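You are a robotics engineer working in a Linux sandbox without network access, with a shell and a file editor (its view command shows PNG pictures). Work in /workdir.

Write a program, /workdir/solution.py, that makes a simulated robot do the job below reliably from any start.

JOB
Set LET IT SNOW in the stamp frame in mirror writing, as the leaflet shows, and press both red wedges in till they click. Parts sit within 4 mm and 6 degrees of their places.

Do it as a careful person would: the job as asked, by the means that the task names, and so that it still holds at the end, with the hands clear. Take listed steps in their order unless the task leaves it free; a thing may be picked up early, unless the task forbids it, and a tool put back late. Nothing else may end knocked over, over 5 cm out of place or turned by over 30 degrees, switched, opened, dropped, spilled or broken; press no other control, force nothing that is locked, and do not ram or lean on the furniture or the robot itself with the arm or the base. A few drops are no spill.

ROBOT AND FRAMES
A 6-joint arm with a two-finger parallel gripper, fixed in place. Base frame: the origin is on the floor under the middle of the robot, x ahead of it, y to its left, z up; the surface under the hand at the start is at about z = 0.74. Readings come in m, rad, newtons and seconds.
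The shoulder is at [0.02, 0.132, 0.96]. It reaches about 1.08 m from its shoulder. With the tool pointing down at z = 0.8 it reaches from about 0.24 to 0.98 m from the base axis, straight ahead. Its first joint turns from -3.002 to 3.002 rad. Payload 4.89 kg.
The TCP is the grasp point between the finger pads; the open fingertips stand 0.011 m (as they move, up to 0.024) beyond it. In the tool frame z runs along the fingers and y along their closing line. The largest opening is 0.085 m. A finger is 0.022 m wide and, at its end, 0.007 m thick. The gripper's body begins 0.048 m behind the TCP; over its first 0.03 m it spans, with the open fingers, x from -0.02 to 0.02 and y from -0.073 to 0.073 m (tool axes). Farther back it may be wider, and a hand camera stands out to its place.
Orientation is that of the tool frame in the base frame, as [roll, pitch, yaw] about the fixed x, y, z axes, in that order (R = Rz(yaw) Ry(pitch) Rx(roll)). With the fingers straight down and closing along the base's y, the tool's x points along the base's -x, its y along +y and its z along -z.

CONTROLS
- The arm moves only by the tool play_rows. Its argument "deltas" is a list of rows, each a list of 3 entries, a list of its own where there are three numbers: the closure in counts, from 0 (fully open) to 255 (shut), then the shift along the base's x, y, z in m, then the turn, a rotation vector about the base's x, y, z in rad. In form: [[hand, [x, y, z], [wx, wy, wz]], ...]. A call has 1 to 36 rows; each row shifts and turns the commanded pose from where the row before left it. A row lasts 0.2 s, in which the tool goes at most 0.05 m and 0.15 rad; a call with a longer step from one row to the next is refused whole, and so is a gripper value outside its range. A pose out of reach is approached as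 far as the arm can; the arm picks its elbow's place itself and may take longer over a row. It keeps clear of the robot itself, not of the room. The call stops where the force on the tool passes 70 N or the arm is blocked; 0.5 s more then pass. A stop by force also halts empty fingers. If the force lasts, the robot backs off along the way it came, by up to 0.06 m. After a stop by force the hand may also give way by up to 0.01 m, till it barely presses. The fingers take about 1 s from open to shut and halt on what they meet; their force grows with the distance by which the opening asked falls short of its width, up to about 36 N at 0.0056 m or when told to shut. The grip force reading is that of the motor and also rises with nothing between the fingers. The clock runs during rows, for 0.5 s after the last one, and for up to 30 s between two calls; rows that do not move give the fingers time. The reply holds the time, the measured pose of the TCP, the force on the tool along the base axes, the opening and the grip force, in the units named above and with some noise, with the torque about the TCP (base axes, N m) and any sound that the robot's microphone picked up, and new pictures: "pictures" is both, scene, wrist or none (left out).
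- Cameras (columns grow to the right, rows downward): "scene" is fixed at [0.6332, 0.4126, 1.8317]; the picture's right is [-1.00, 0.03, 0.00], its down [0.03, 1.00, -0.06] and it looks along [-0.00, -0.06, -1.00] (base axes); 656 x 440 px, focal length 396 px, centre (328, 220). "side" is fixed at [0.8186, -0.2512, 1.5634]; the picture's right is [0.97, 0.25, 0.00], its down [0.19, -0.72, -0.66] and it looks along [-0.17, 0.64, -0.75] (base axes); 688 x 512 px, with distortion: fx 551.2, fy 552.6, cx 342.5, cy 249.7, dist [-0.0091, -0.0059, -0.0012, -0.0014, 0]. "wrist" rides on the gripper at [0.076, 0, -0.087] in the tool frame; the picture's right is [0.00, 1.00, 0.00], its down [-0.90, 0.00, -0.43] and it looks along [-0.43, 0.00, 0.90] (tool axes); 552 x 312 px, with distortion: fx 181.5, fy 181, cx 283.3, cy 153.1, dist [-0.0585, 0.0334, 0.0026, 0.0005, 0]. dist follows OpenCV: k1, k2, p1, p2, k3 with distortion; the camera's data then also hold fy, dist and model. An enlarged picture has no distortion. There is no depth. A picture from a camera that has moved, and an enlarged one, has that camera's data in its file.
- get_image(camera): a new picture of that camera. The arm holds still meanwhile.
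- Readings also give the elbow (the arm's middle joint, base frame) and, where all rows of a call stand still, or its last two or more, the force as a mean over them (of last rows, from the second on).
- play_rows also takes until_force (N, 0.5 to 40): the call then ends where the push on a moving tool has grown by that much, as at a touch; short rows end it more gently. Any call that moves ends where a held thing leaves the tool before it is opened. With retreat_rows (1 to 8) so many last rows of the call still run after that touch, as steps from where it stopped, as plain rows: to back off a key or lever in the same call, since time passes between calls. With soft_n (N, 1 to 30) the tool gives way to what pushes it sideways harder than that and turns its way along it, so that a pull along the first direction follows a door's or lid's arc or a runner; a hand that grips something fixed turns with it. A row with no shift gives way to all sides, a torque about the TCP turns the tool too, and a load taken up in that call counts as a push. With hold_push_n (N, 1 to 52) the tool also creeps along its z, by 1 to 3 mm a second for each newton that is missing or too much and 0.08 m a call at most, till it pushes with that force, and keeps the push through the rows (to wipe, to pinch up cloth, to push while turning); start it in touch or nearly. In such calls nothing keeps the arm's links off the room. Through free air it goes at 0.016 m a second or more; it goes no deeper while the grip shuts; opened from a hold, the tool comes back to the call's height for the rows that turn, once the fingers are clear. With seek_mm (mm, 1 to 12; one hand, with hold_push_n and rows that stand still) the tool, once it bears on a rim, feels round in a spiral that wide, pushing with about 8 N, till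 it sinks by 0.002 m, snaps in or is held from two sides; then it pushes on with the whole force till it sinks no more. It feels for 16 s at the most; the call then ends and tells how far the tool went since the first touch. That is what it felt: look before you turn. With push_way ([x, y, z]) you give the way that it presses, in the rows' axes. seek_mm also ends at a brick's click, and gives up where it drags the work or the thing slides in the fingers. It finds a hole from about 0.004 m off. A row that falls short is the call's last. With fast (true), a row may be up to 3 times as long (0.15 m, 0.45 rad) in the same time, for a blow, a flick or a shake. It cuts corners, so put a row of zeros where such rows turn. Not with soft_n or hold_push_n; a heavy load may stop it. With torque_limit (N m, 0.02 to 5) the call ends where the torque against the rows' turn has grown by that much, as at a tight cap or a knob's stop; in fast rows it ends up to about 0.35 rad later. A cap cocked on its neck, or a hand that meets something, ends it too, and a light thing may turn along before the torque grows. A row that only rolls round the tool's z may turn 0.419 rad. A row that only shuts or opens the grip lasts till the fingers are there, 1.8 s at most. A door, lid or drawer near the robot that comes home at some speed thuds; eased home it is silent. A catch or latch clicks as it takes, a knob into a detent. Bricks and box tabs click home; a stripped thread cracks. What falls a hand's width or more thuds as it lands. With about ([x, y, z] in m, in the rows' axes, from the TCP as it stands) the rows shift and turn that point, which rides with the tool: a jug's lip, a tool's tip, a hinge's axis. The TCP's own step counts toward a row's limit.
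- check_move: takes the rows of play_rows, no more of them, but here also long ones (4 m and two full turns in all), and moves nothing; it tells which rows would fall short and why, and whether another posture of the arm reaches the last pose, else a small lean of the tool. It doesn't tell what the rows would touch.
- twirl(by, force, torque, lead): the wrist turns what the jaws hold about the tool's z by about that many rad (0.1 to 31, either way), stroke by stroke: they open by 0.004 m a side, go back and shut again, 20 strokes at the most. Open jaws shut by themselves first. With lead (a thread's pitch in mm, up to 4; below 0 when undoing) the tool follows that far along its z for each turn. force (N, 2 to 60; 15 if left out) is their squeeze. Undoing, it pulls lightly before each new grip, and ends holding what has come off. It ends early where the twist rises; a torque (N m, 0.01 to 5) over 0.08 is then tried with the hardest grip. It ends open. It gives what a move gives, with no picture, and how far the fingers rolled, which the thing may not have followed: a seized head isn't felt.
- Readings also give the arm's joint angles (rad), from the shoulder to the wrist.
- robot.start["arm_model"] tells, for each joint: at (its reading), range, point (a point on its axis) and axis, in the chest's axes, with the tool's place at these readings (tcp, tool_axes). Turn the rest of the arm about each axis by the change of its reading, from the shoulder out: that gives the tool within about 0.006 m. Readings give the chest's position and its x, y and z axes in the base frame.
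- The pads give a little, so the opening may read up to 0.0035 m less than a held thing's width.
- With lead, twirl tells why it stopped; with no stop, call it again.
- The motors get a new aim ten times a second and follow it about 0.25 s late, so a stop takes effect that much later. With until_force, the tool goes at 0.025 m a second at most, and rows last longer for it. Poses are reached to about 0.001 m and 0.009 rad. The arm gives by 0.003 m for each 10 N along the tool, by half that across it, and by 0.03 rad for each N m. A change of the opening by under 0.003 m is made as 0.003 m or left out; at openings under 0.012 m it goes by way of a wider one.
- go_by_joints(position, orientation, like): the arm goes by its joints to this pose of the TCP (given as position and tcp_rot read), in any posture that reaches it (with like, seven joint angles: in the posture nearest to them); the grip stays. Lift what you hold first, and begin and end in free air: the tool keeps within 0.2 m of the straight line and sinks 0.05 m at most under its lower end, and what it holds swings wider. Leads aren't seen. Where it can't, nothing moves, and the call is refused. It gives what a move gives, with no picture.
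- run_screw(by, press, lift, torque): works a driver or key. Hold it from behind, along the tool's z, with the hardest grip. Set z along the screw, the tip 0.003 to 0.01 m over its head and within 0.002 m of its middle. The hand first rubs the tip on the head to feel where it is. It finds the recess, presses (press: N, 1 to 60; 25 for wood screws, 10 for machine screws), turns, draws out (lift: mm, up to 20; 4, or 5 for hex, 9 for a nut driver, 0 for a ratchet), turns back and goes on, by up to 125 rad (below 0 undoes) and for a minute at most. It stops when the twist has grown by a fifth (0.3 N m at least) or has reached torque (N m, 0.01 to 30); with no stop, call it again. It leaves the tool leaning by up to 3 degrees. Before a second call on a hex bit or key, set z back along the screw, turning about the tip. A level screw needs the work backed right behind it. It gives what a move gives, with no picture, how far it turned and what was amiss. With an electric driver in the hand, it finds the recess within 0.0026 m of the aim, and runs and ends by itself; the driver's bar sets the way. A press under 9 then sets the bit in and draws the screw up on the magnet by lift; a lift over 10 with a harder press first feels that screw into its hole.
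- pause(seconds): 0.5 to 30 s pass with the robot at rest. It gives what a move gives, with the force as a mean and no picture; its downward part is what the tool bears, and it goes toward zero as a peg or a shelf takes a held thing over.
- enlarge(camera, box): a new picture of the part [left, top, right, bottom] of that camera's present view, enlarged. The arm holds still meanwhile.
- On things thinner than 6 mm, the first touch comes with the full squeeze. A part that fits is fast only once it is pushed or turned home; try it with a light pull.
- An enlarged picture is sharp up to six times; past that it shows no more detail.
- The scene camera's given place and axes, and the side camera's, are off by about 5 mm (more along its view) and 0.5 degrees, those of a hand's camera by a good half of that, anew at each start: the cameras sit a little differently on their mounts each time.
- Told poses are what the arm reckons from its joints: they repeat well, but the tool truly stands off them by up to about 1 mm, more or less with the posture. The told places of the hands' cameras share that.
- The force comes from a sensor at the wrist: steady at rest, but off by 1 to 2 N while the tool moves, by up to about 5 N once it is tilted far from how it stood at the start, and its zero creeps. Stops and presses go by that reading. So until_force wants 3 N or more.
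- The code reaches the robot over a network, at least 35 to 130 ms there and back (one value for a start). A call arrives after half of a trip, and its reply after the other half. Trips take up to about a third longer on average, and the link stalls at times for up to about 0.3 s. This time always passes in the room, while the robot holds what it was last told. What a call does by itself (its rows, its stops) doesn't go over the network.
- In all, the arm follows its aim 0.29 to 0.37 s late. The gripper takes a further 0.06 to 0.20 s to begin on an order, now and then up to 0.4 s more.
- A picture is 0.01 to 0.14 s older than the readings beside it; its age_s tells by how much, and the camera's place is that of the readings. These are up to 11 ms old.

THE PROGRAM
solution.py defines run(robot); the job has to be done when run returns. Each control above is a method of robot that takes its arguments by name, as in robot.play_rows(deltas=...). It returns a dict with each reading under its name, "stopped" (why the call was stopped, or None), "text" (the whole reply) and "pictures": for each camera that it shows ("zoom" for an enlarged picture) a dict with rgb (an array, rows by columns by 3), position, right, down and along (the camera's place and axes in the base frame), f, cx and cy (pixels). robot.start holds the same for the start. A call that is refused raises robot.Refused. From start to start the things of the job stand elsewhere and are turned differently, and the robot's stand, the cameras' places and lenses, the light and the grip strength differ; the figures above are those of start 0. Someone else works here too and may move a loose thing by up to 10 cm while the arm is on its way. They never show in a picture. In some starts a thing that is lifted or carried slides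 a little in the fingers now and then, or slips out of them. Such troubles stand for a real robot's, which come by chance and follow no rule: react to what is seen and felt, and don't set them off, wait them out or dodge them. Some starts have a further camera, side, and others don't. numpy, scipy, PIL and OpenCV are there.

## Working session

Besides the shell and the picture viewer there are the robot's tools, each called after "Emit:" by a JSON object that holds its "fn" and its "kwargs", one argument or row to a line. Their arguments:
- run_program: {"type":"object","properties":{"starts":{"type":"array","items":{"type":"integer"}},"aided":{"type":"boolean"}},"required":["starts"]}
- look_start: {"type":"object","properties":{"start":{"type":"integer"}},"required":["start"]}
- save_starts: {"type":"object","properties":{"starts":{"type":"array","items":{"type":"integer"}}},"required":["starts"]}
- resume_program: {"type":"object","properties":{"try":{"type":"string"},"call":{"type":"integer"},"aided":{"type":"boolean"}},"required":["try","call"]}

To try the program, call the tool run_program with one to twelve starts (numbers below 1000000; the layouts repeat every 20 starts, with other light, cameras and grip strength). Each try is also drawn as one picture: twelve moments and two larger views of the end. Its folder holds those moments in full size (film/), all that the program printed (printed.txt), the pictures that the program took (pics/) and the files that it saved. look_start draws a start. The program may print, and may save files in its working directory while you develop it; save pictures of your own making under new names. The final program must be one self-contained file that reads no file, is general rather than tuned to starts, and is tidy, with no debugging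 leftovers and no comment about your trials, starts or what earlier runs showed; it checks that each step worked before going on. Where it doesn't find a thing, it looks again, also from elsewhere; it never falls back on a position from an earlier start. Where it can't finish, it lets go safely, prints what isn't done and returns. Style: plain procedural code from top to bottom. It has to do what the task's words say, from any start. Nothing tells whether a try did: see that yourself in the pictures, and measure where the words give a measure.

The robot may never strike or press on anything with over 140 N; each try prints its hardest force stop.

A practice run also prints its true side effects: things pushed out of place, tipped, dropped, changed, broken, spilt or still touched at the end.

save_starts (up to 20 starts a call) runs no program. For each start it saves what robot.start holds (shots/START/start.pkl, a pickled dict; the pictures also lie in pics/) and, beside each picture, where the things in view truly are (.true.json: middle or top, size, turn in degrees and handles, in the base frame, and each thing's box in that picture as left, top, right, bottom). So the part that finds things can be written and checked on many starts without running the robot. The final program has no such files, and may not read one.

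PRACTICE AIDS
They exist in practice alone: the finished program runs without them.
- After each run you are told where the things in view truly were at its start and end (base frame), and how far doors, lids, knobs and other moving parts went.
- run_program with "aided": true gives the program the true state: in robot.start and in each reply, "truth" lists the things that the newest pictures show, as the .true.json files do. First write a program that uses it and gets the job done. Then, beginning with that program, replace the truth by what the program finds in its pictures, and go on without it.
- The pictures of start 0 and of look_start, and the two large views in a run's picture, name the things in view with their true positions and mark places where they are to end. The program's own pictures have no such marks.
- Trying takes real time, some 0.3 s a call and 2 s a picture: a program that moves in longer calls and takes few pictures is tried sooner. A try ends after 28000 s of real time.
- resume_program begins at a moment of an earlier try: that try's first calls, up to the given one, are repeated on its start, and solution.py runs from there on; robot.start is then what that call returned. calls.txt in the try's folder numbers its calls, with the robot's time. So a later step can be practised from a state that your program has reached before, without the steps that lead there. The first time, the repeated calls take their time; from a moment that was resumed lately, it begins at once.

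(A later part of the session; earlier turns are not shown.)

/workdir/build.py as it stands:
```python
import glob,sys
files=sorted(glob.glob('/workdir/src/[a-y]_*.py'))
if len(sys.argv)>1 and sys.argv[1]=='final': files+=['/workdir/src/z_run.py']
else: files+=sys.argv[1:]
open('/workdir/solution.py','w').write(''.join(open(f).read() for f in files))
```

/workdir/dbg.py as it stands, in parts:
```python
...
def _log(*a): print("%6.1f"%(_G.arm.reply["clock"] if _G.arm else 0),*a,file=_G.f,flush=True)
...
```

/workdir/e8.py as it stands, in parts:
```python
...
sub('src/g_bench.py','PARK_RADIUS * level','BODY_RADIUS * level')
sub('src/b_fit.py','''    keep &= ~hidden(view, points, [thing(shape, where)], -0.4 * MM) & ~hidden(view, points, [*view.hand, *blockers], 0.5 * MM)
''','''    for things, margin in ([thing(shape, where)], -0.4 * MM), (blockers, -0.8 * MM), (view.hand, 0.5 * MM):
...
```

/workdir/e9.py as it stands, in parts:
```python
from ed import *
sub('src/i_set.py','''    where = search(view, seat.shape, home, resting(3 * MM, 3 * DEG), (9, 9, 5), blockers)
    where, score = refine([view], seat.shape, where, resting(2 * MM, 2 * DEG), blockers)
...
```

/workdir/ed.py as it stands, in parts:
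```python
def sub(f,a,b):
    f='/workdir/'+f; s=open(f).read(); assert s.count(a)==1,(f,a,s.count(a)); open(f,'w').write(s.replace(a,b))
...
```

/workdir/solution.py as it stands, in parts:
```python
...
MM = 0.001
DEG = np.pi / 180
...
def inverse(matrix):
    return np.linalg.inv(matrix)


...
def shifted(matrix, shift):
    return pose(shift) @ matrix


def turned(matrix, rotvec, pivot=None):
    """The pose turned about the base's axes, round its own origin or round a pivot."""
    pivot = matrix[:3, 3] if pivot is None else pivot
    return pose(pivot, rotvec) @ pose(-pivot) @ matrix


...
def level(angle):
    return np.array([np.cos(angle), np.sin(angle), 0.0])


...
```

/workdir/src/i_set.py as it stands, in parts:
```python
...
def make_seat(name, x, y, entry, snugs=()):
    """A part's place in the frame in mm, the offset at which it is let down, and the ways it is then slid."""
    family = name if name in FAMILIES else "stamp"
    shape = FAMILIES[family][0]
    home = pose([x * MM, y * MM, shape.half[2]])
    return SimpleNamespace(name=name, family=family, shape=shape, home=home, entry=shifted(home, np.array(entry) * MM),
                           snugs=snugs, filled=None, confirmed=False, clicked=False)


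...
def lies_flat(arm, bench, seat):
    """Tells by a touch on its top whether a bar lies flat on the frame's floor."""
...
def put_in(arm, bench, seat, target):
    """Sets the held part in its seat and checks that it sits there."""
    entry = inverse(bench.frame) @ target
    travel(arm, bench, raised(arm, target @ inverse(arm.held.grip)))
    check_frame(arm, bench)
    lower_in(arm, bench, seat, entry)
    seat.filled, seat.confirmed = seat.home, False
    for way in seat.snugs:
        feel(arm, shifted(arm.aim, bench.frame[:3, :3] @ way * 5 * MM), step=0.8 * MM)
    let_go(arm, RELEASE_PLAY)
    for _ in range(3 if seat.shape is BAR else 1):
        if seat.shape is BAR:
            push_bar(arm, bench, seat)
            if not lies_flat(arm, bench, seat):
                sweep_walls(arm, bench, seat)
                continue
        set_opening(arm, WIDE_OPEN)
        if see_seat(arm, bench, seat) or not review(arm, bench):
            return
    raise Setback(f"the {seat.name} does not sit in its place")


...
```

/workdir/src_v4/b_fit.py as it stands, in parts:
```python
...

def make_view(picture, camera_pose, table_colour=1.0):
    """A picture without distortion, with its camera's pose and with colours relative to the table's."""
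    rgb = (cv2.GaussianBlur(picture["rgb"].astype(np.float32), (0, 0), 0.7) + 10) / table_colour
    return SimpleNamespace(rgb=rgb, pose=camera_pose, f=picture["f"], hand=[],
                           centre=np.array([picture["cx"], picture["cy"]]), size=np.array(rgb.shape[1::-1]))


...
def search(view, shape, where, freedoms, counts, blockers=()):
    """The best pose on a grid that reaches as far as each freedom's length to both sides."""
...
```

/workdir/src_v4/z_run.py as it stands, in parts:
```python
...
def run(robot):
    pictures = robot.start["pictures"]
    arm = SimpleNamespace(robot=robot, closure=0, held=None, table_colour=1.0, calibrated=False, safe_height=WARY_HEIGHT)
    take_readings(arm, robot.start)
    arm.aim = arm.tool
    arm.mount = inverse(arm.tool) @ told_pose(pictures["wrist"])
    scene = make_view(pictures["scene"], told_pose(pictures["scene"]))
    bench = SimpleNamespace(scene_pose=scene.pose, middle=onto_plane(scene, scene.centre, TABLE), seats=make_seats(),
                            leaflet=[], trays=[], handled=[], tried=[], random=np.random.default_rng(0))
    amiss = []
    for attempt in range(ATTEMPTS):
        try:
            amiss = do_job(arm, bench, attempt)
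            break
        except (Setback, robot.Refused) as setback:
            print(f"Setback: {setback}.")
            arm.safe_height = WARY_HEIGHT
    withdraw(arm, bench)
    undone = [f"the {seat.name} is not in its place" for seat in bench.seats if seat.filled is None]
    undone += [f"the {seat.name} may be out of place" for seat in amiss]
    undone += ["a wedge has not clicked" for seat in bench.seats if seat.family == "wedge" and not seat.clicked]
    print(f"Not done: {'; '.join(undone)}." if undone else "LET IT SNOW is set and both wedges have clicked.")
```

```bash
cd /workdir && ls; ls runs 2>/dev/null | tail -20; d=$(ls -d */047_start110 2>/dev/null); echo $d; ls $d; cat dbg.py; grep -l "moved\|not where" */0*/printed.txt | head -50
```

```text
build.py
data
dbg.py
dev.py
drop.py
e1.py
e10.py
e2.py
e3.py
e4.py
e5.py
e6.py
e7.py
e8.py
e9.py
ed.py
explib.py
mont.py
mount1.pkl
o1.txt
o2.txt
offx.py
pics
pre6.py
runs
shots
show.py
solution.py
src
src_v1
src_v2
src_v3
src_v4
start0
t1.py
t10.py
t11.py
t12.py
t13.py
t14.py
t15.py
t16.py
t17.py
t18.py
t19.py
t2.py
t20.py
t21.py
t22.py
t23.py
t24.py
t3.py
t4.py
t5.py
t6.py
t7.py
t8.py
t9.py
trace.txt
v1.py
v2.py
v3.py
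v4.py
v5.py
x1.py
x2.py
x3.py
x4.py
x5.py
x6.py
x7.py
x8.py
x9.py
045_start86
045_start87
046_start100
046_start101
046_start102
046_start103
046_start104
046_start105
046_start106
046_start107
046_start108
046_start109
046_start110
046_start111
047_start101
047_start102
047_start104
047_start108
047_start110
047_start111
runs/047_start110
calls.txt
film
film.png
pics
printed.txt
scene1.pkl
scene2.pkl
scene3.pkl
solution.py
state1.pkl
stray1.pkl
stray2.pkl
stray3.pkl
stray4.pkl
trace.txt
views.pkl


# ======== development only ========
import warnings; warnings.simplefilter("ignore",UserWarning)
import time, functools, pickle, traceback
np.set_printoptions(precision=1,suppress=True,linewidth=200)
_G=SimpleNamespace(arm=None,bench=None,f=open("trace.txt","w"),views=[],truth=None)
def _log(*a): print("%6.1f"%(_G.arm.reply["clock"] if _G.arm else 0),*a,file=_G.f,flush=True)
def _p(T): return "[%.1f %.1f %.1f | %.1f %.1f %.1f]"%(*T[:3,3]/MM,*Rotation.from_matrix(T[:3,:3]).as_euler("xyz",degrees=True))
def _wrap(name,after=None,before=None):
    f=globals()[name]
    @functools.wraps(f)
    def g(*a,**k):
        if a and hasattr(a[0],"robot"): _G.arm=a[0]
        if len(a)>1 and hasattr(a[1],"seats"): _G.bench=a[1]
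        b=before(*a,**k) if before else None
        try: r=f(*a,**k)
        except Exception as e:
            if not getattr(e,"_seen",0): _log("!!",name,type(e).__name__,e,"#%d"%getattr(_G,"n",0)); e._seen=1; _G.sb=getattr(_G,"sb",0)+1; pickle.dump((_G.bench,{k:v for k,v in vars(_G.arm).items() if k not in("robot","reply")}),open("state%d.pkl"%_G.sb,"wb"))
            raise
        if after: after(r,b,*a,**k)
        return r
    globals()[name]=g
def _true(where):
    T=_G.truth or []
    if not T: return ""
    t=min(T,key=lambda t:np.linalg.norm(np.array(t["centre"])-where[:3,3]))
    return "vs %s d=%s yaw %.1f"%(t["name"],(where[:3,3]-t["centre"])/MM,(heading(where[:3,0])/DEG-t["yaw"]+90)%180-90)
_en=enlarged
def enlarged(arm,camera,corners):
    r=arm.robot.enlarge(camera=camera,box=[int(round(v)) for v in corners]); _G.truth=r.get("truth") or _G.truth; _G.n=getattr(_G,"n",0)+1; _G.pic=r["pictures"]["zoom"]
    return r["pictures"]["zoom"]
_rf=refine
def refine(views,shape,where,freedoms,blockers=()):
    r=_rf(views,shape,where,freedoms,blockers); _G.score=r[1]; _G.last=(views[0].pose,shape,r[0]); return r
def _keep(tag,shape,where):
    _G.views.append((tag,_G.n,{k:(cv2.imencode(".jpg",v[...,::-1],[1,96])[1] if k=="rgb" else v) for k,v in _G.pic.items()},_G.last[0],[k for k in("STAMP","BLANK","BAR","WEDGE","FRAME") if globals()[k] is shape][0],where,_G.arm.tool,_G.arm.reply["grip_width"],_G.arm.table_colour,getattr(_G.bench,"frame",None),[s.filled for s in _G.bench.seats]))
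    return "#%d"%_G.n
_wrap("sight_frame",lambda r,b,arm,bench:_log("sight",_p(bench.frame),arm.table_colour,_true(bench.frame)))
_wrap("touch_floor",lambda r,b,arm,bench:_log("floor",bench.frame[2,3]/MM))
_ls=least_squares
def least_squares(*a,**k):
    r=_ls(*a,**k); _log("calib n",len(r.fun)//12,"median %.2f max %.2f"%(np.median(np.abs(r.fun))/MM,np.abs(r.fun).max()/MM),r.x/MM); return r
_wrap("calibrate",lambda r,b,arm,bench:_log("calibrated",_p(bench.frame),_p(arm.mount),_true(bench.frame)))
_wrap("survey",lambda r,b,arm,bench,*a,**k:_log("survey",*["%s:%.2f"%(p.name[:3],p.score) for p in bench.parts],"trays",len(bench.trays),"leaflet",len(bench.leaflet),"stage",bench.stage/MM))
_wrap("fill",None,lambda arm,bench,seat:_log("== fill",seat.name,_p(seat.home)))
_wrap("next_plan",lambda r,b,bench,part,seat:_log(" NO PLAN",_p(part.pose)) if r is None else _log(" plan %.1fs"%(time.process_time()-b),"grip",_p(r.grip),"cost %.1f w %.0f room %.1f wrist %.1f"%(r.cost,r.width/MM,room(bench,part,r.tool,r.width+PICK_PLAY)/MM,wrist_angle(r.tool)),"seat" if in_frame(bench,r.target[:3,3]) else "STAGE"),lambda *a:time.process_time())
_wrap("inspect",lambda r,b,arm,bench,part:_log(" inspect",_keep("inspect",part.shape,part.pose),part.name,"%.2f"%_G.best.score,_p(part.pose),"moved",(part.pose-b)[:3,3]/MM,_true(part.pose)),lambda arm,bench,part:part.pose)
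_wrap("pick",lambda r,b,arm,*a:_log(" picked w %.1f"%(arm.reply["grip_width"]/MM),arm.reply["wrist_force"]))
_wrap("check_load",lambda r,b,arm,bench:_log(" load",_keep("load",arm.held.shape,arm.tool@arm.held.grip),"%.2f"%_G.score if r else "BAD","d",(arm.held.grip-b)[:3,3]/MM,rotvec_between(b,arm.held.grip)/DEG,_true(arm.tool@arm.held.grip)),lambda arm,bench:arm.held.grip)
_wrap("check_frame",lambda r,b,arm,bench:_log(" frame",_keep("frame",FRAME,bench.frame),"%.2f"%_G.score,"d",_p(inverse(b)@bench.frame)),lambda arm,bench:bench.frame)
def _feel(r,b,arm,goal,*a,**k):
    F=_G.bench.frame; R=F[:3,:3].T
    _log("  feel",r,"short",R@(goal-arm.tool)[:3,3]/MM,"F",R@arm.reply["wrist_force"],"held "+_p(inverse(F)@arm.tool@arm.held.grip) if arm.held else "tips %s"%(carry(inverse(F)@arm.tool,Z*fingertip(0))/MM))
_wrap("feel",_feel)
_jd=judged
def judged(*a):
    r=_jd(*a); _G.part=r; return r
_bf=best_fit
def best_fit(*a):
    r=_bf(*a); _G.best=r; return r
def _seat(r,b,arm,bench,seat):
    tag=_keep("seat",seat.shape,_G.part.pose); t="%s %s %.2f/%.2f"%(seat.name,tag,_G.score,_G.part.score)
    if getattr(_G,"rev",None) is not None and r: _G.rev.append("%s%s:%.2f"%(seat.name[:2],tag,_G.part.score))
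    else: _log(" seat",t,r,_G.part.name,_p(inverse(bench.frame@seat.home)@_G.part.pose),_true(_G.part.pose))
_wrap("see_seat",_seat)
def _rev0(*a): _G.rev=[]
def _rev(r,*a): _log("review",*_G.rev,"AMISS" if r else "",[s.name for s in r]); _G.rev=None
_wrap("review",_rev,_rev0)
def _stray(r,b,views,guess,floor,known,random):
    _G.strays=getattr(_G,"strays",0)+1
    pickle.dump(([dict(vars(v),rgb=v.rgb.astype(np.float16)) for v in views],guess.family,guess.pose,floor,known,r.pose,_G.truth,_G.bench.frame),open("stray%d.pkl"%_G.strays,"wb"))
    _log(" STRAY%d %.1fs"%(_G.strays,time.process_time()-b),guess.family,r.name,"%.2f"%r.score,_p(r.pose),_true(r.pose))
_wrap("find_stray",_stray,lambda *a:time.process_time())
_cc=chamfer_contrast
_C=[]
def chamfer_contrast(*a):
    r=_cc(*a); _C.append("%.3f"%r); return r
def _way(r,b,arm,bench,part):
    _log(" WAY",part.family,_keep("way",part.shape,part.pose),"thinks %.0f"%(np.arccos(np.clip(part.pose[2,2],-1,1))/DEG),*_C); _C.clear()
_wrap("check_way_up",_way)
_wrap("take"); _wrap("do_job"); _wrap("press_wedge")
def _play(r,b,arm,*a,**k):
    x={k:v for k,v in arm.reply.items() if "sound" in k or "hear" in k}
    if x or (not r and "as much as was asked" not in str(arm.reply["stopped"])): _log("  play",r,x,arm.reply["stopped"],arm.reply["position"] if not r else "")
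_wrap("play",_play)
_wrap("move")
def _scene(r,b,arm,*a):
    _G.scenes=getattr(_G,"scenes",0)+1
    pickle.dump((cv2.imencode(".jpg",np.uint8(np.clip(r.rgb[...,::-1]*100,0,255)),[1,97,cv2.IMWRITE_JPEG_SAMPLING_FACTOR,cv2.IMWRITE_JPEG_SAMPLING_FACTOR_444])[1],r.pose,r.f,r.centre,getattr(_G.bench,"frame",None)),open("scene%d.pkl"%_G.scenes,"wb"))
_wrap("scene_view",_scene)
_wrap("overview")
_run=run
def run(robot):
    try: _run(robot)
    except Exception: _log(traceback.format_exc()); print("CRASH")
    pickle.dump(_G.views,open("views.pkl","wb"))
_wrap("dip_bar",lambda r,b,arm,bench,tool:_log(" DIP corr %.1f"%(((r-tool)[:3,3]@bench.frame[:3,0])/MM)))
_wrap("lies_flat",lambda r,b,*a:_log(" FLAT",r))
runs/022_start23/printed.txt
runs/022_start34/printed.txt
runs/023_start44/printed.txt
runs/023_start59/printed.txt
runs/024_start57/printed.txt
runs/029_start60/printed.txt
runs/036_start6/printed.txt
runs/045_start87/printed.txt
runs/047_start101/printed.txt
```

```bash
cd /workdir && for f in runs/0{22_start23,22_start34,23_start44,23_start59,24_start57,29_start60,36_start6,45_start87,47_start101,47_start110}; do echo "## $f"; cut -c1-200 $f/printed.txt | head -8; done; grep -h " frame #" runs/0{30,46,47}*/trace.txt | awk '{print $4}' | sort -n | head -5; head -30 runs/047_start110/trace.txt | cut -c1-220
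```

```text
## runs/022_start23
Setback: the O is not where it was seen.
## runs/022_start34
Setback: the E does not go down into its place.
Setback: the S is not where it was seen.
Setback: the S is not where it was seen.
## runs/023_start44
Setback: let fall.
Setback: the arm did not get where it was sent (None).
Setback: let fall.
Setback: let fall.
Setback: the arm did not get where it was sent (None).
Setback: let fall.
solution.py:1514: UserWarning: Gimbal lock detected. Setting third angle to zero since it is not possible to uniquely determine all angles.
  if after: after(r,b,*a,**k)
## runs/023_start59
Setback: the T is not where it was seen.
Setback: the arm did not get where it was sent (None).
Setback: let fall.
Setback: let fall.
Setback: the arm did not get where it was sent (None).
Setback: the stamp did not come to lie between the fingers.
Setback: the stamp did not come to lie between the fingers.
Setback: the arm did not get where it was sent (None).
## runs/024_start57
Setback: let fall.
Setback: the frame has been moved.
Setback: let fall.
Setback: let fall.
Setback: let fall.
Setback: the bar does not sit in its place.
Setback: the frame has been moved.
Setback: there is no room to grip the bar.
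## runs/029_start60
Setback: let fall.
Setback: let fall.
Setback: let fall.
Setback: let fall.
Setback: the I is not where it was seen.
Setback: let fall.
Setback: the fingers met something beside the wedge.
Setback: the fingers met something beside the wedge.
## runs/036_start6
Setback: the frame is not where it was seen.
Setback: the frame is not where it was seen.
Not done: the L is not in its place; the E is not in its place; the T is not in its place; the blank is not in its place; the I is not in its place; the T is not in its place; the bar is not in its pl
## runs/045_start87
Setback: let fall.
Setback: let fall.
Setback: the blank is not where it was seen.
Setback: let fall.
Setback: let fall.
Setback: let fall.
LET IT SNOW is set and both wedges have clicked.
## runs/047_start101
Setback: the W is not where it was seen.
LET IT SNOW is set and both wedges have clicked.
## runs/047_start110
Setback: the frame was not seen clearly.
LET IT SNOW is set and both wedges have clicked.
0.62
0.63
0.65
0.67
0.68
   9.0 sight [653.0 421.3 746.0 | 0.0 0.0 -41.4] [113.2 115.3 109.1] vs stamp frame d=[-1.   2.3 -3. ] yaw -0.4
  17.0   feel True short [ -0.1   0.4 -21.7] F [-0.2 -0.1  0.8] tips [ 0.  -0.4 11.7]
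  18.6 floor 757.9649723982046
  39.9 !! calibrate Setback the frame was not seen clearly #16
  49.9 sight [589.9 397.6 746.0 | 0.0 0.0 -40.7] [116.  118.1 111.9] vs stamp frame d=[-1.1  1.6 -3. ] yaw -0.7
  60.2   feel True short [ 0.1 -0.8 -9.8] F [-0.2  0.4  1. ] tips [-0.1  0.8 -0.2]
  61.8 floor 746.0958556750973
  84.7 calib n 6 median 0.17 max 1.24 [-2.2  1.7 -2.3  0.3  0.7 -5.   1.5 -2.   5. ]
  84.7 calib n 6 median 0.16 max 1.23 [ 0.  -0.   0.  -0.  -0.  -0.1  0.   0.   0.2]
  84.7 calib n 6 median 0.16 max 1.23 [ 0.  -0.  -0.  -0.  -0.1 -0.1  0.   0.   0. ]
  84.7 calibrated [591.4 395.7 746.1 | 0.0 0.0 -40.4] [76.7 -1.7 -88.7 | -25.4 -0.1 89.6] vs stamp frame d=[ 0.4 -0.3 -2.9] yaw -0.4
  84.7  frame #33 0.84 d [-0.0 0.3 0.0 | 0.0 0.0 0.1]
  91.2 survey N:0.99 W:0.99 L:0.99 sno:0.99 E:0.98 T:0.98 O:0.97 I:0.96 sno:0.94 S:0.93 T:0.88 bla:0.98 bar:0.96 bar:0.77 wed:0.99 wed:0.78 trays 2 leaflet 1 stage [483.  240.3 740.1]
  91.2 review  []
  91.2 == fill L [61.2 42.0 12.5 | 0.0 0.0 0.0]
  91.2  plan 0.1s grip [0.0 0.0 25.2 | 180.0 0.0 180.0] cost 0.7 w 30 room 14.6 wrist -0.5 seat
 106.6  inspect #43 L 0.99 [463.8 564.2 757.4 | 0.0 0.0 73.6] moved [0.2 0.8 0. ] vs letter l stamp d=[-0.2  0.2 -1.6] yaw -0.4
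 106.6  plan 0.1s grip [0.0 0.0 25.2 | -180.0 0.0 -180.0] cost 0.7 w 30 room 14.6 wrist -0.5 seat
 114.0   feel False short [-0.1 -0.8  0.4] F [-0.6 -0.1  1. ] tips [-206.    46.7   11.9]
 115.8  picked w 30.1 [-0.9, 0.5, 1.3]
 121.4  frame #44 0.76 d [0.3 -0.4 0.0 | 0.0 0.0 -0.1]
 121.4  load #45 0.98 d [-0.1 -0.3 -0.2] [-0.  -0.3 -0. ] vs letter l stamp d=[-0.4 -0.4 -1.2] yaw -0.0
 126.9   feel False short [ 0.6 -0.4  0. ] F [-0.8 -0.6  0.5] held [59.1 41.0 13.5 | 0.2 0.1 0.1]
 128.8   feel True short [ 3.4 -0.5 -0.3] F [-1.2 -0.3  0.2] held [61.0 41.2 13.8 | 0.2 0.2 0.1]
 130.2   feel True short [ 0.   4.6 -0.1] F [-1.  -0.5  0.1] held [61.0 41.5 13.9 | 0.1 0.1 -0.1]
 135.7  seat L #46 0.97/0.97 True L [-0.3 -0.3 0.0 | 0.0 0.0 -0.1] vs letter l stamp d=[-0.1 -0.4 -1.4] yaw -0.5
 135.7 == fill E [37.2 42.0 12.5 | 0.0 0.0 0.0]
 135.7  plan 0.1s grip [0.0 0.0 25.2 | -180.0 0.0 0.0] cost 0.7 w 30 room 3.9 wrist -0.0 seat
 138.4  inspect #47 E 0.97 [907.3 206.6 757.4 | 0.0 0.0 -173.9] moved [-1.2 -1.8  0. ] vs letter e stamp d=[-0.7 -0.4 -1.6] yaw 0.1
 138.4  plan 0.1s grip [0.0 0.0 25.2 | -180.0 0.0 0.0] cost 0.7 w 30 room 3.9 wrist -0.0 seat
```

```bash
cd /workdir && grep -h " inspect" runs/0{22,23,24,30,46,47}*/trace.txt | python3 -c "
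import sys,re,numpy as np
n=0
for l in sys.stdin:
    m=re.search(r'moved \[(.*?)\]',l)
    if m:
        v=np.array(m.group(1).split(),float); n+=1
        if np.hypot(*v[:2])>9: print(l[:150].rstrip())
print(n)"
```

```text
1256.5  inspect #506 bar 0.13 [665.6 431.0 768.1 | -73.2 -2.1 -47.9] moved [36.  30.5 12.5] vs spacing bar d=[-0.4  0.  14.1] yaw 0.1
1477.9  inspect #658 bar 0.18 [665.6 431.5 766.6 | -166.6 -0.7 -47.7] moved [36.  30.9 11. ] vs spacing bar d=[-0.4 -0.5 12.6] yaw 0.3
 455.1  inspect #136 bar 0.04 [559.9 294.1 749.4 | -89.0 -0.0 -148.6] moved [-6.4 10.3 -2.2]
 529.4  inspect #91 wedge 0.05 [772.1 200.1 757.0 | 0.6 0.3 36.9] moved [-41.  -28.8   0.3]
1127
```

```bash
cd /workdir && cat ed.py && python3 - <<'E'
from ed import *
sub('src/i_set.py','snugs=snugs, filled=None, confirmed=False, clicked=False)','snugs=snugs, filled=None, confirmed=False, flat=True, clicked=False)')
sub('src/i_set.py','''            if not lies_flat(arm, bench, seat):
                sweep_walls''','''            seat.flat = lies_flat(arm, bench, seat)
            if not seat.flat:
                sweep_walls''')
sub('src/z_run.py','''    undone += ["a wedge has''','''    undone += ["a bar does not lie flat" for seat in bench.seats if not seat.flat]
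    undone += ["a wedge has''')
E
cat > mvframe.py <<'E'


_put=put_in
_N=[0]
def put_in(arm,bench,seat,target):
    _N[0]+=1
    if _N[0] in (4,11):
        k=int(arm.robot.start["position"][0]*1e4)%4+_N[0]
        d=level(k*1.7)*(0.025 if _N[0]==4 else 0.08)
        new=shifted(turned(bench.frame,Z*(4*DEG if k%2 else 0)),d)
        target=new@inverse(bench.frame)@target
        bench.frame=new; bench.stage=bench.stage+d
        _log("FAKE MOVE",d/MM)
    return _put(arm,bench,seat,target)
E
python3 build.py src/z_run.py dbg.py mvframe.py && python3 -c "import ast;ast.parse(open('solution.py').read())"
```

```text
def sub(f,a,b):
    f='/workdir/'+f; s=open(f).read(); assert s.count(a)==1,(f,a,s.count(a)); open(f,'w').write(s.replace(a,b))
def put(f,start,end,new):
    f='/workdir/'+f; s=open(f).read(); assert s.count(start)==1,(f,start,s.count(start)); a=s.index(start); b=s.index(end,a+1) if end else len(s)
    open(f,'w').write(s[:a]+new+s[b:])
```

Emit:
{"fn": "run_program", "kwargs": {
  "starts": [112,113,114,115]
}}

```text
start 112: the program ran to its end; ended at 839 s after 562 calls; force stops 0; side effects: none; picture: runs/048_start112/film.png
truly, at the start (base frame, m): stamp frame middle [0.635, 0.316, 0.749], turned 83.0 degrees; letter l stamp middle [0.468, 0.673, 0.759], turned -37.0 degrees; letter e stamp middle [0.92, 0.148, 0.759], turned -84.0 degrees; letter t stamp middle [0.442, 0.629, 0.759], turned 140.0 degrees; blank spacer middle [0.805, 0.117, 0.757], turned -47.0 degrees; letter i stamp middle [0.846, 0.017, 0.759], turned 111.0 degrees; letter t stamp middle [0.417, 0.567, 0.759], turned -153.0 degrees; snowflake stamp middle [0.554, 0.52, 0.759], turned -112.0 degrees; letter s stamp middle [0.809, 0.062, 0.759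], turned 174.0 degrees; letter n stamp middle [0.509, 0.422, 0.759], turned 71.0 degrees; letter o stamp middle [0.833, 0.217, 0.759], turned -131.0 degrees; letter w stamp middle [0.442, 0.466, 0.759], turned 14.0 degrees; snowflake stamp middle [0.877, 0.183, 0.759], turned -163.0 degrees; spacing bar middle [0.554, 0.587, 0.752], turned 141.0 degrees; spacing bar middle [0.933, 0.199, 0.752], turned -49.0 degrees; locking wedge middle [0.343, 0.519, 0.753], turned -52.0 degrees
truly, at the end (base frame, m): stamp frame middle [0.635, 0.316, 0.749], turned 83.0 degrees; letter l stamp middle [0.601, 0.382, 0.76], turned 83.0 degrees; letter e stamp middle [0.598, 0.358, 0.76], turned 83.0 degrees; letter t stamp middle [0.586, 0.262, 0.76], turned 83.0 degrees; blank spacer middle [0.592, 0.31, 0.758], turned 83.0 degrees; letter i stamp middle [0.589, 0.286, 0.76], turned -97.0 degrees; letter t stamp middle [0.595, 0.334, 0.76], turned 83.0 degrees; snowflake stamp middle [0.649, 0.375, 0.76], turned -97.0 degrees; letter s stamp middle [0.646, 0.351, 0.76], turned -97.0 degrees; letter n stamp middle [0.643, 0.327, 0.76], turned 83.0 degrees; letter o stamp middle [0.64, 0.303, 0.76], turned -97.0 degrees; letter w stamp middle [0.637, 0.28, 0.76], turned 83.0 degrees; snowflake stamp middle [0.634, 0.256, 0.76], turned -97.0 degrees; spacing bar middle [0.617, 0.318, 0.754], turned -97.0 degrees; spacing bar middle [0.665, 0.311, 0.754], turned 83.0 degrees; locking wedge middle [0.679, 0.274, 0.758], turned -97.0 degrees
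Setback: the frame is not where it was.
Setback: the frame is not where it was.
LET IT SNOW is set and both wedges have clicked.

start 113: the program ran to its end; ended at 805 s after 564 calls; force stops 0; side effects: none; picture: runs/048_start113/film.png
truly, at the start (base frame, m): stamp frame middle [0.615, -0.21, 0.749], turned -91.0 degrees; letter l stamp middle [0.539, 0.045, 0.759], turned 157.0 degrees; letter e stamp middle [0.658, -0.412, 0.759], turned 166.0 degrees; letter t stamp middle [0.605, 0.01, 0.759], turned -59.0 degrees; blank spacer middle [0.63, -0.588, 0.757], turned -88.0 degrees; letter i stamp middle [0.624, -0.521, 0.759], turned -8.0 degrees; letter t stamp middle [0.532, 0.119, 0.759], turned 34.0 degrees; snowflake stamp middle [0.609, 0.134, 0.759], turned 164.0 degrees; letter s stamp middle [0.528, -0.558, 0.759], turned 45.0 degrees; letter n stamp middle [0.597, -0.042, 0.759], turned 170.0 degrees; letter o stamp middle [0.511, -0.394, 0.759], turned -56.0 degrees; letter w stamp middle [0.626, 0.063, 0.759], turned 43.0 degrees; snowflake stamp middle [0.581, -0.34, 0.754], turned 11.0 degrees; spacing bar middle [0.7, 0.072, 0.752], turned -82.0 degrees; spacing bar middle [0.706, -0.509, 0.752], turned -88.0 degrees; locking wedge middle [0.68, 0.0, 0.753], turned 97.0 degrees
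truly, at the end (base frame, m): stamp frame middle [0.615, -0.21, 0.749], turned -91.0 degrees; letter l stamp middle [0.655, -0.272, 0.76], turned -91.0 degrees; letter e stamp middle [0.656, -0.248, 0.76], turned -91.0 degrees; letter t stamp middle [0.656, -0.224, 0.76], turned -91.0 degrees; blank spacer middle [0.657, -0.2, 0.758], turned -91.0 degrees; letter i stamp middle [0.657, -0.176, 0.76], turned -91.0 degrees; letter t stamp middle [0.658, -0.151, 0.76], turned -91.0 degrees; snowflake stamp middle [0.61, -0.15, 0.76], turned 89.0 degrees; letter s stamp middle [0.608, -0.247, 0.76], turned 89.0 degrees; letter n stamp middle [0.608, -0.223, 0.76], turned 89.0 degrees; letter o stamp middle [0.609, -0.199, 0.76], turned -91.0 degrees; letter w stamp middle [0.609, -0.175, 0.76], turned -91.0 degrees; snowflake stamp middle [0.607, -0.271, 0.76], turned 89.0 degrees; spacing bar middle [0.633, -0.21, 0.754], turned -91.0 degrees; spacing bar middle [0.585, -0.209, 0.754], turned -91.0 degrees; locking wedge middle [0.565, -0.245, 0.758], turned -91.0 degrees
Setback: the frame is not where it was.
Setback: the frame is not where it was.
LET IT SNOW is set and both wedges have clicked.

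start 114: the program ran to its end; ended at 776 s after 542 calls; force stops 0; side effects: none; picture: runs/048_start114/film.png
truly, at the start (base frame, m): stamp frame middle [0.464, 0.389, 0.749], turned 48.0 degrees; letter l stamp middle [0.291, 0.495, 0.759], turned -14.0 degrees; letter e stamp middle [0.685, 0.112, 0.759], turned -16.0 degrees; letter t stamp middle [0.264, 0.68, 0.759], turned -130.0 degrees; blank spacer middle [0.547, 0.291, 0.752], turned -157.0 degrees; letter i stamp middle [0.648, 0.393, 0.754], turned -133.0 degrees; letter t stamp middle [0.21, 0.551, 0.759], turned -93.0 degrees; snowflake stamp middle [0.375, 0.584, 0.759], turned -29.0 degrees; letter s stamp middle [0.665, 0.206, 0.759], turned 72.0 degrees; letter n stamp middle [0.331, 0.554, 0.759], turned 19.0 degrees; letter o stamp middle [0.638, 0.311, 0.759], turned 65.0 degrees; letter w stamp middle [0.323, 0.652, 0.759], turned -103.0 degrees; snowflake stamp middle [0.721, 0.368, 0.759], turned 45.0 degrees; spacing bar middle [0.334, 0.692, 0.752], turned -33.0 degrees; spacing bar middle [0.781, 0.194, 0.752], turned 44.0 degrees; locking wedge middle [0.256, 0.639, 0.753], turned -46.0 degrees
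truly, at the end (base frame, m): stamp frame middle [0.464, 0.389, 0.749], turned 48.0 degrees; letter l stamp middle [0.473, 0.463, 0.76], turned 48.0 degrees; letter e stamp middle [0.457, 0.445, 0.76], turned 48.0 degrees; letter t stamp middle [0.393, 0.372, 0.76], turned 48.0 degrees; blank spacer middle [0.425, 0.409, 0.758], turned -132.0 degrees; letter i stamp middle [0.409, 0.391, 0.76], turned -132.0 degrees; letter t stamp middle [0.441, 0.427, 0.76], turned 48.0 degrees; snowflake stamp middle [0.509, 0.431, 0.76], turned -132.0 degrees; letter s stamp middle [0.493, 0.413, 0.76], turned 48.0 degrees; letter n stamp middle [0.477, 0.395, 0.76], turned 48.0 degrees; letter o stamp middle [0.461, 0.377, 0.76], turned 48.0 degrees; letter w stamp middle [0.445, 0.359, 0.76], turned 48.0 degrees; snowflake stamp middle [0.429, 0.341, 0.76], turned 48.0 degrees; spacing bar middle [0.45, 0.401, 0.754], turned -132.0 degrees; spacing bar middle [0.486, 0.369, 0.754], turned 48.0 degrees; locking wedge middle [0.476, 0.33, 0.758], turned -132.0 degrees
Setback: the frame is not where it was.
Setback: the frame is not where it was.
LET IT SNOW is set and both wedges have clicked.

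start 115: the program ran to its end; ended at 906 s after 629 calls; force stops 0; side effects: none; picture: runs/048_start115/film.png
truly, at the start (base frame, m): stamp frame middle [0.723, 0.401, 0.749], turned 149.0 degrees; letter l stamp middle [0.474, 0.544, 0.759], turned 28.0 degrees; letter e stamp middle [0.865, 0.078, 0.759], turned 142.0 degrees; letter t stamp middle [0.511, 0.613, 0.759], turned 176.0 degrees; blank spacer middle [0.962, 0.123, 0.757], turned 37.0 degrees; letter i stamp middle [0.872, 0.297, 0.759], turned -131.0 degrees; letter t stamp middle [0.44, 0.574, 0.759], turned -35.0 degrees; snowflake stamp middle [0.55, 0.571, 0.759], turned 49.0 degrees; letter s stamp middle [0.889, 0.13, 0.759], turned 143.0 degrees; letter n stamp middle [0.594, 0.523, 0.759], turned 88.0 degrees; letter o stamp middle [0.841, 0.251, 0.759], turned -41.0 degrees; letter w stamp middle [0.524, 0.379, 0.754], turned 90.0 degrees; snowflake stamp middle [0.753, 0.172, 0.759], turned 171.0 degrees; spacing bar middle [0.542, 0.65, 0.752], turned -33.0 degrees; spacing bar middle [0.955, 0.235, 0.752], turned -45.0 degrees; locking wedge middle [0.455, 0.483, 0.753], turned 101.0 degrees
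truly, at the end (base frame, m): stamp frame middle [0.723, 0.401, 0.749], turned 149.0 degrees; letter l stamp middle [0.649, 0.397, 0.76], turned 149.0 degrees; letter e stamp middle [0.669, 0.385, 0.76], turned 149.0 degrees; letter t stamp middle [0.69, 0.372, 0.76], turned 149.0 degrees; blank spacer middle [0.71, 0.36, 0.758], turned -31.0 degrees; letter i stamp middle [0.731, 0.347, 0.76], turned 149.0 degrees; letter t stamp middle [0.752, 0.335, 0.76], turned 149.0 degrees; snowflake stamp middle [0.777, 0.376, 0.76], turned -31.0 degrees; letter s stamp middle [0.694, 0.426, 0.76], turned 149.0 degrees; letter n stamp middle [0.715, 0.413, 0.76], turned -31.0 degrees; letter o stamp middle [0.735, 0.401, 0.76], turned -31.0 degrees; letter w stamp middle [0.756, 0.388, 0.76], turned 149.0 degrees; snowflake stamp middle [0.674, 0.438, 0.76], turned 149.0 degrees; spacing bar middle [0.738, 0.427, 0.754], turned -31.0 degrees; spacing bar middle [0.714, 0.386, 0.754], turned -31.0 degrees; locking wedge middle [0.779, 0.425, 0.758], turned -31.0 degrees
Setback: the frame is not where it was.
Setback: the frame is not where it was.
Setback: the wedge slipped out of the fingers.
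LET IT SNOW is set and both wedges have clicked.
```

```bash
cd /workdir && for s in 112 113 114 115; do echo "## $s"; grep -A2 "FAKE" runs/048_start$s/trace.txt | cut -c1-160; done; grep -B8 -A22 "slipped" runs/048_start115/trace.txt | cut -c1-200
```

```text
## 112
 168.2 FAKE MOVE [-15.1  20.    0. ]
 174.2 !! check_frame Setback the frame is not where it was #40
 178.9  load #41 0.97 d [0.2 0.1 0.2] [-0.   0.3 -0. ] 
--
 432.9 FAKE MOVE [ 1.6 80.   0. ]
 435.9 !! check_frame Setback the frame is not where it was #92
 439.4  load #93 0.99 d [ 0.1  0.1 -0.1] [-0.  0. -0.] 
## 113
 156.5 FAKE MOVE [ 19.7 -15.5   0. ]
 160.6 !! check_frame Setback the frame is not where it was #40
 164.0  load #41 0.99 d [-0.2 -0.2  0.2] [-0.   0.3  0. ] 
--
 421.5 FAKE MOVE [ 18.9 -77.7   0. ]
 426.0 !! check_frame Setback the frame is not where it was #95
 430.1  load #96 0.97 d [-0.1 -0.1  0.6] [ 0.  -0.6 -0. ] 
## 114
 158.6 FAKE MOVE [21.7 12.4  0. ]
 161.9 !! check_frame Setback the frame is not where it was #40
 165.0  load #41 0.94 d [-0.3 -0.   0.8] [ 0.  -0.1  0. ] 
--
 410.6 FAKE MOVE [ 79.1 -11.9   0. ]
 414.5 !! check_frame Setback the frame is not where it was #92
 418.4  load #93 0.98 d [-0.2 -0.   0.1] [ 0.  -0.4 -0. ] 
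## 115
 165.9 FAKE MOVE [21.7 12.4  0. ]
 170.3 !! check_frame Setback the frame is not where it was #54
 173.8  load #55 0.99 d [ 0.8  0.2 -0.1] [ 0.   1.7 -0. ] 
--
 432.7 FAKE MOVE [ 79.1 -11.9   0. ]
 438.3 !! check_frame Setback the frame is not where it was #106
 441.8  load #107 0.98 d [-0.5  0.1  0.4] [ 0.  -0.6 -0. ] 
 788.6  load #173 0.99 d [-0.3  0.1  0.7] [ 0.  -0.2 -0. ] 
 791.5   feel False short [ 0.1  0.  -0.6] F [-0.8 -2.2  2.3] held [45.2 213.7 14.7 | -0.3 0.1 -119.0]
 794.3   feel True short [-0.   0.4 -7.5] F [-0.6 -2.6  3.5] held [45.4 213.3 5.6 | -0.3 0.0 -119.0]
 798.0  plan 0.2s grip [0.0 0.0 27.5 | 180.0 0.0 90.0] cost 1.1 w 36 room 17.1 wrist 1.3 seat
 802.0  inspect #174 wedge 0.73 [575.0 243.0 752.9 | 0.0 0.0 30.1] moved [0.1 0.9 0. ] 
 802.0  plan 0.2s grip [-0.0 0.0 27.5 | 180.0 0.0 90.0] cost 1.1 w 36 room 17.1 wrist 1.3 seat
 808.2   feel False short [ 0.1 -0.  -0.4] F [0.2 0.3 0.5] tips [ 45.8 212.9   9.7]
 810.0  picked w 36.0 [-0.2, 0.0, 0.9]
 813.1 !! play Setback the wedge slipped out of the fingers #174
 825.5 sight [723.1 402.5 746.9 | 0.0 0.0 149.0] [112.1 113.9 107.2] 
 825.5  frame #185 0.91 d [-0.2 0.3 0.0 | 0.0 0.0 0.0]
 829.8 survey wed:0.71 trays 2 leaflet 1 stage [512.4 344.6 740.9]
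 842.1  frame #195 0.93 d [0.2 -0.1 0.0 | 0.0 0.0 -0.1]
 842.1 review L#196:0.99 E#197:0.99 T#198:0.99 bl#199:0.99 I#200:1.00 T#201:1.00 ba#202:0.93 sn#203:1.00 S#204:0.90 N#205:1.00 O#206:0.98 W#207:0.91 sn#208:1.00 ba#209:0.91 we#210:0.83  []
 842.1 == fill wedge [-36.0 -48.0 12.0 | 0.0 0.0 0.0]
 842.1  plan 0.2s grip [0.0 -0.0 29.1 | -180.0 0.0 -180.0] cost 1.1 w 16 room 16.7 wrist -0.5 seat
 845.9  inspect #211 wedge 0.70 [611.5 273.9 752.9 | 0.0 0.0 39.2] moved [ 0.3 -0.4  0. ] 
 845.9  plan 0.2s grip [0.0 0.0 29.1 | 180.0 0.0 180.0] cost 1.1 w 16 room 16.7 wrist -0.4 seat
 853.6   feel False short [-0.6 -0.4 -0.5] F [-0.2  0.5  0.6] tips [ 30.  168.   11.4]
 855.4  picked w 15.5 [-0.1, -0.3, 0.8]
 859.7  frame #212 0.86 d [-0.6 0.1 0.0 | 0.0 0.0 -0.1]
 859.7  load #213 0.97 d [-0.1  0.1  0.5] [-0.   0.2 -0. ] 
 864.7   feel False short [ 0.2  0.7 -0.2] F [ 0.6  0.4 -0.1] held [-36.3 -48.7 13.7 | 0.0 -0.2 -179.8]
 870.3  seat wedge #214 0.65/0.65 True wedge [-0.5 -0.4 0.0 | 0.0 0.0 1.0] 
 872.8  frame #215 0.93 d [0.5 -0.1 0.0 | 0.0 0.0 0.1]
 872.8 review L#216:0.99 E#217:1.00 T#218:0.99 bl#219:0.99 I#220:1.00 T#221:1.00 ba#222:0.96 sn#223:0.99 S#224:1.00 N#225:1.00 O#226:1.00 W#227:1.00 sn#228:1.00 ba#229:0.84 we#230:0.81 we#231:0.89  []
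 879.7  frame #232 0.87 d [-0.7 -0.1 0.0 | 0.0 0.0 0.1]
 885.7   play False {'heard': 'snap'} stopped in row 22: the force on the tool changed by as much as was asked; the commanded pose now lies on the row's line, as far along as the tool got [0.718, 0.46
 885.7   feel True short [  0.4  -0.  -14.8] F [0.1 1.1 2.7] tips [ 35.7 -48.6  23.8]
 888.4  frame #233 0.84 d [0.6 0.1 0.0 | 0.0 0.0 -0.1]
 894.2   play False {'heard': 'snap'} stopped in row 21: the force on the tool changed by as much as was asked; the commanded pose now lies on the row's line, as far along as the tool got [0.7792, 0.4
```

View /workdir/runs/048_start115/film.png

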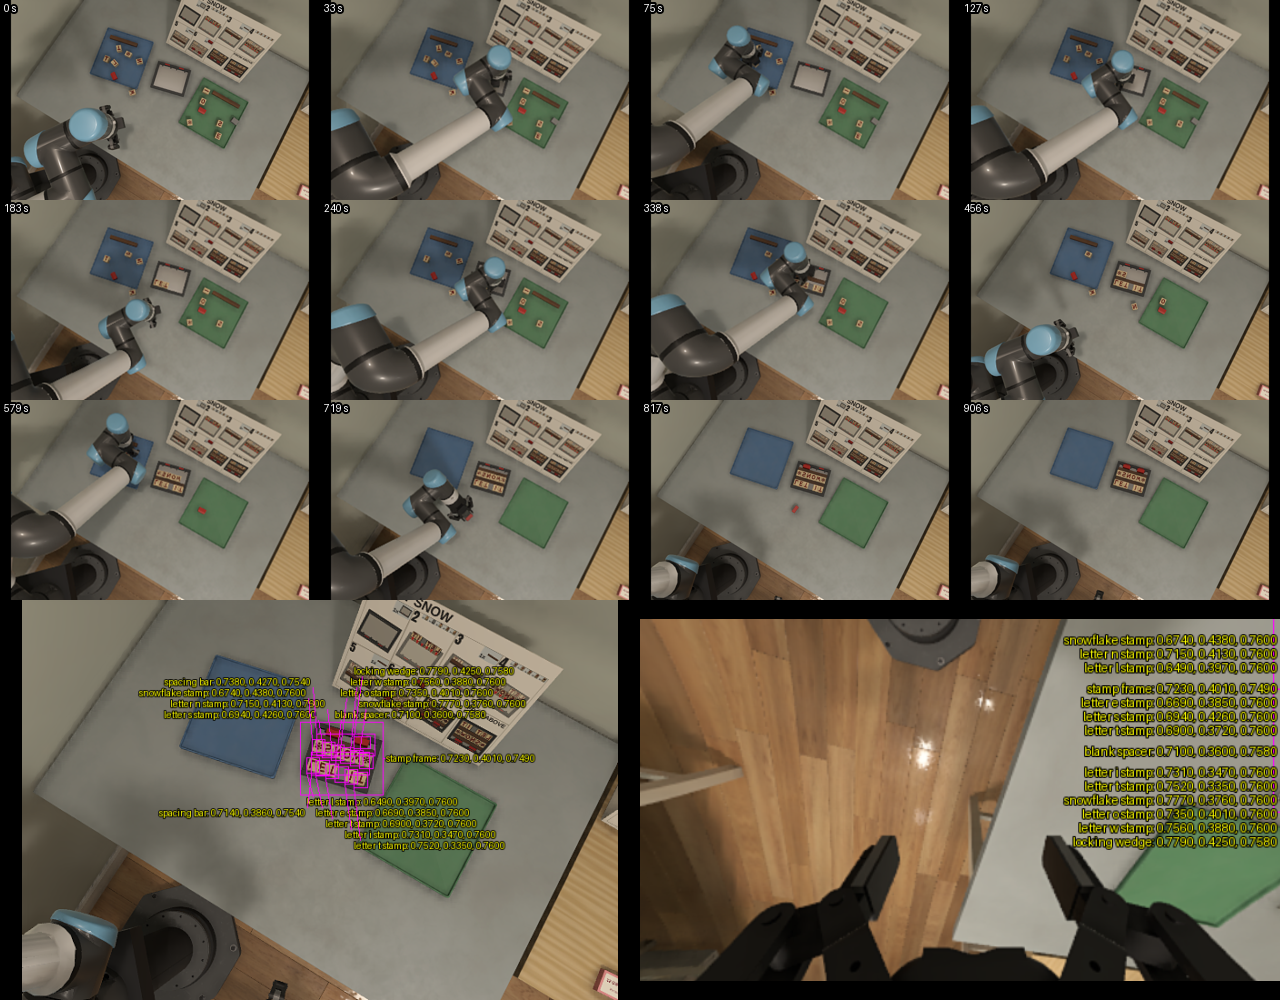

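```bash
cd /workdir && awk '$1>640 && $1<812' runs/048_start115/trace.txt | cut -c1-170
```

```text
 645.9   feel True short [-0.1  0.3 -4.5] F [-0.2  0.9  1.8] tips [  0.1 -39.3  14.5]
 647.2  FLAT True
 649.8  seat bar #157 0.87/0.87 True bar [0.4 0.3 0.0 | 0.0 0.0 -0.1] 
 649.8 == fill wedge [36.0 -48.0 12.0 | 0.0 0.0 0.0]
 649.8  plan 2.6s grip [0.0 0.0 20.0 | -90.0 0.0 90.0] cost 0.7 w 36 room 5.6 wrist -0.7 STAGE
 655.5  inspect #158 wedge 0.94 [826.7 211.6 753.7 | 90.0 0.0 136.9] moved [-0.6 -0.4  0. ] 
 655.5  plan 2.5s grip [0.0 0.0 20.0 | -90.0 0.0 90.0] cost 0.7 w 36 room 5.6 wrist -0.7 STAGE
 664.2   feel False short [-0.  -0.2 -0.7] F [0.4 0.3 0.9] tips [-186.2  111.     3.3]
 665.8  picked w 36.0 [-0.5, -0.5, 2.3]
 669.6  load #159 0.94 d [-0.8  0.2  1.8] [-0.  -0.9 -0. ] 
 672.5   feel False short [ 0.1  0.3 -0.5] F [-0.2  0.3  0.7] held [45.4 213.5 10.5 | 89.8 0.1 -59.0]
 675.3   feel True short [ 0.4  0.4 -7.4] F [-0.3  0.2  1.1] held [45.1 213.4 1.4 | 89.8 0.0 -59.0]
 678.9  plan 0.2s grip [-2.5 0.0 24.7 | -145.0 0.0 90.0] cost 8.5 w 36 room 2.3 wrist 0.2 STAGE
 696.3  STRAY1 2.2s wedge wedge 0.75 [575.2 242.2 748.7 | -90.5 -0.1 -89.8] 
 696.3  inspect #163 wedge 0.70 [575.2 242.2 748.7 | -90.5 -0.1 -89.8] moved [ 0.3  0.1 -0.2] 
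 696.3  plan 0.2s grip [-2.5 0.0 24.7 | 145.0 0.0 -90.0] cost 8.5 w 36 room 2.0 wrist 0.2 STAGE
 708.6   feel False short [-0.4 -0.2  0.1] F [0.9 0.6 1.8] tips [ 46.6 214.3   4.1]
 710.4  picked w 36.0 [-0.9, 0.2, 1.9]
 715.8  load #164 0.99 d [-0.9  0.2  0.8] [-0.  -0.6 -0. ] 
 718.7   feel False short [-0.  -0.4  0.3] F [-0.2 -2.4  2.2] held [45.6 214.2 13.8 | 0.1 0.1 60.7]
 721.4   feel True short [-0.  -0.2 -7.7] F [-0.9 -3.   3.8] held [45.6 214.1 5.8 | 0.1 0.1 60.7]
 725.1  plan 0.2s grip [0.0 0.0 29.1 | 180.0 0.0 -0.0] cost 1.1 w 16 room 16.7 wrist -0.3 seat
 742.6  STRAY2 2.1s wedge wedge 0.73 [574.4 242.5 752.6 | -0.8 -0.1 -150.1] 
 742.6  inspect #168 wedge 0.62 [574.4 242.5 752.6 | -0.8 -0.1 -150.1] moved [-0.5  0.4 -0.3] 
 742.6  plan 0.2s grip [-0.0 0.0 29.1 | 180.0 0.0 -0.0] cost 1.1 w 16 room 16.2 wrist -0.3 seat
 754.7   feel False short [-1.   1.   0.3] F [0.1 0.5 0.6] tips [ 47.1 212.8  10.3]
 756.5  picked w 15.8 [-0.3, -0.4, 0.6]
 760.7  frame #169 0.82 d [-0.2 0.2 0.0 | 0.0 0.0 -0.1]
 760.7  load #170 0.97 d [-0.4  0.1  2. ] [-0.  -0.1  0. ] 
 765.7   feel False short [-0.1 -0.  -0. ] F [-0.3 -0.3  0.9] held [36.1 -48.0 13.5 | -0.0 -0.0 -0.0]
 771.5  seat wedge #171 0.92/0.92 True wedge [-0.1 -0.5 0.0 | 0.0 0.0 -0.0] 
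 771.5 == fill wedge [-36.0 -48.0 12.0 | 0.0 0.0 0.0]
 771.5  plan 0.2s grip [-2.5 0.0 24.7 | -145.0 -0.0 90.0] cost 8.5 w 36 room 2.3 wrist 0.5 STAGE
 774.6  inspect #172 wedge 0.93 [454.7 484.1 753.7 | 90.0 0.0 101.2] moved [1.  0.8 0. ] 
 774.6  plan 0.2s grip [-2.5 0.0 24.7 | -145.0 0.0 90.0] cost 8.5 w 36 room 2.3 wrist 0.5 STAGE
 781.2   feel False short [-0.2  0.1 -0.7] F [ 0.3 -0.7  1.4] tips [273.8  68.4   9.9]
 783.0  picked w 36.0 [0.1, 0.3, 1.3]
 788.6  load #173 0.99 d [-0.3  0.1  0.7] [ 0.  -0.2 -0. ] 
 791.5   feel False short [ 0.1  0.  -0.6] F [-0.8 -2.2  2.3] held [45.2 213.7 14.7 | -0.3 0.1 -119.0]
 794.3   feel True short [-0.   0.4 -7.5] F [-0.6 -2.6  3.5] held [45.4 213.3 5.6 | -0.3 0.0 -119.0]
 798.0  plan 0.2s grip [0.0 0.0 27.5 | 180.0 0.0 90.0] cost 1.1 w 36 room 17.1 wrist 1.3 seat
 802.0  inspect #174 wedge 0.73 [575.0 243.0 752.9 | 0.0 0.0 30.1] moved [0.1 0.9 0. ] 
 802.0  plan 0.2s grip [-0.0 0.0 27.5 | 180.0 0.0 90.0] cost 1.1 w 36 room 17.1 wrist 1.3 seat
 808.2   feel False short [ 0.1 -0.  -0.4] F [0.2 0.3 0.5] tips [ 45.8 212.9   9.7]
 810.0  picked w 36.0 [-0.2, 0.0, 0.9]
```

```bash
cd /workdir && python3 build.py final && python3 - <<'E'
import ast,collections,re
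src=open('solution.py').read(); t=ast.parse(src)
loads=collections.Counter(n.id for n in ast.walk(t) if isinstance(n,ast.Name) and isinstance(n.ctx,ast.Load))
top=[]
for n in t.body:
    if isinstance(n,(ast.FunctionDef,ast.ClassDef)): top.append(n.name)
    elif isinstance(n,ast.Assign): top+=[x.id for tg in n.targets for x in ast.walk(tg) if isinstance(x,ast.Name)]
    elif isinstance(n,(ast.Import,ast.ImportFrom)): top+=[a.asname or a.name for a in n.names]
print("unused top:",[x for x in top if not loads[x]], "dups:",[k for k,v in collections.Counter(top).items() if v>1])
for f in ast.walk(t):
    if isinstance(f,ast.FunctionDef):
        l={n.id for n in ast.walk(f) if isinstance(n,ast.Name) and isinstance(n.ctx,ast.Load)}
        s={n.id for n in ast.walk(f) if isinstance(n,ast.Name) and isinstance(n.ctx,ast.Store)}|{a.arg for a in f.args.args}
        u=[x for x in s-l if x!='_']
        sh=[x for x in s if x in top]
        if u or sh: print(f.name,"unused",u,"shadows",sh)
print(max(map(len,src.splitlines())), len(src.splitlines()), re.findall(r'open\(|pickle|truth|\.json',src))
E
```

```text
unused top: ['run'] dups: []
make_view unused [] shadows ['table_colour']
hidden unused [] shadows ['room']
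let_go unused [] shadows ['play']
133 1632 []
```

```bash
cd /workdir && python3 - <<'E'
from ed import *
sub('src/b_fit.py','def make_view(picture, camera_pose, table_colour=1.0):','def make_view(picture, camera_pose, reference=1.0):') if 'def make_view' in open('src/b_fit.py').read() else None
E
grep -n "table_colour\|room" src/a_models.py src/b_fit.py | head -20; grep -n "def let_go" -A5 src/*.py
```

```text
src/b_fit.py:7:    rgb = (cv2.GaussianBlur(picture["rgb"].astype(np.float32), (0, 0), 0.7) + 10) / table_colour
src/b_fit.py:55:            room = body.offsets + margin - local[1:] @ body.normals.T
src/b_fit.py:58:            enter = np.where(rate < 0, room / rate, 0).max(1)
src/b_fit.py:59:            leave = np.where(rate > 0, room / rate, 1).min(1)
src/h_grasp.py:189:def let_go(arm, play):
src/h_grasp.py-190-    """Opens the fingers a little and lifts them clear."""
src/h_grasp.py-191-    width, arm.held = max(arm.held.width, arm.reply["grip_width"]), None
src/h_grasp.py-192-    set_opening(arm, width + play)
src/h_grasp.py-193-    move(arm, hover(arm, arm.aim), step=8 * MM)
src/h_grasp.py-194-
```

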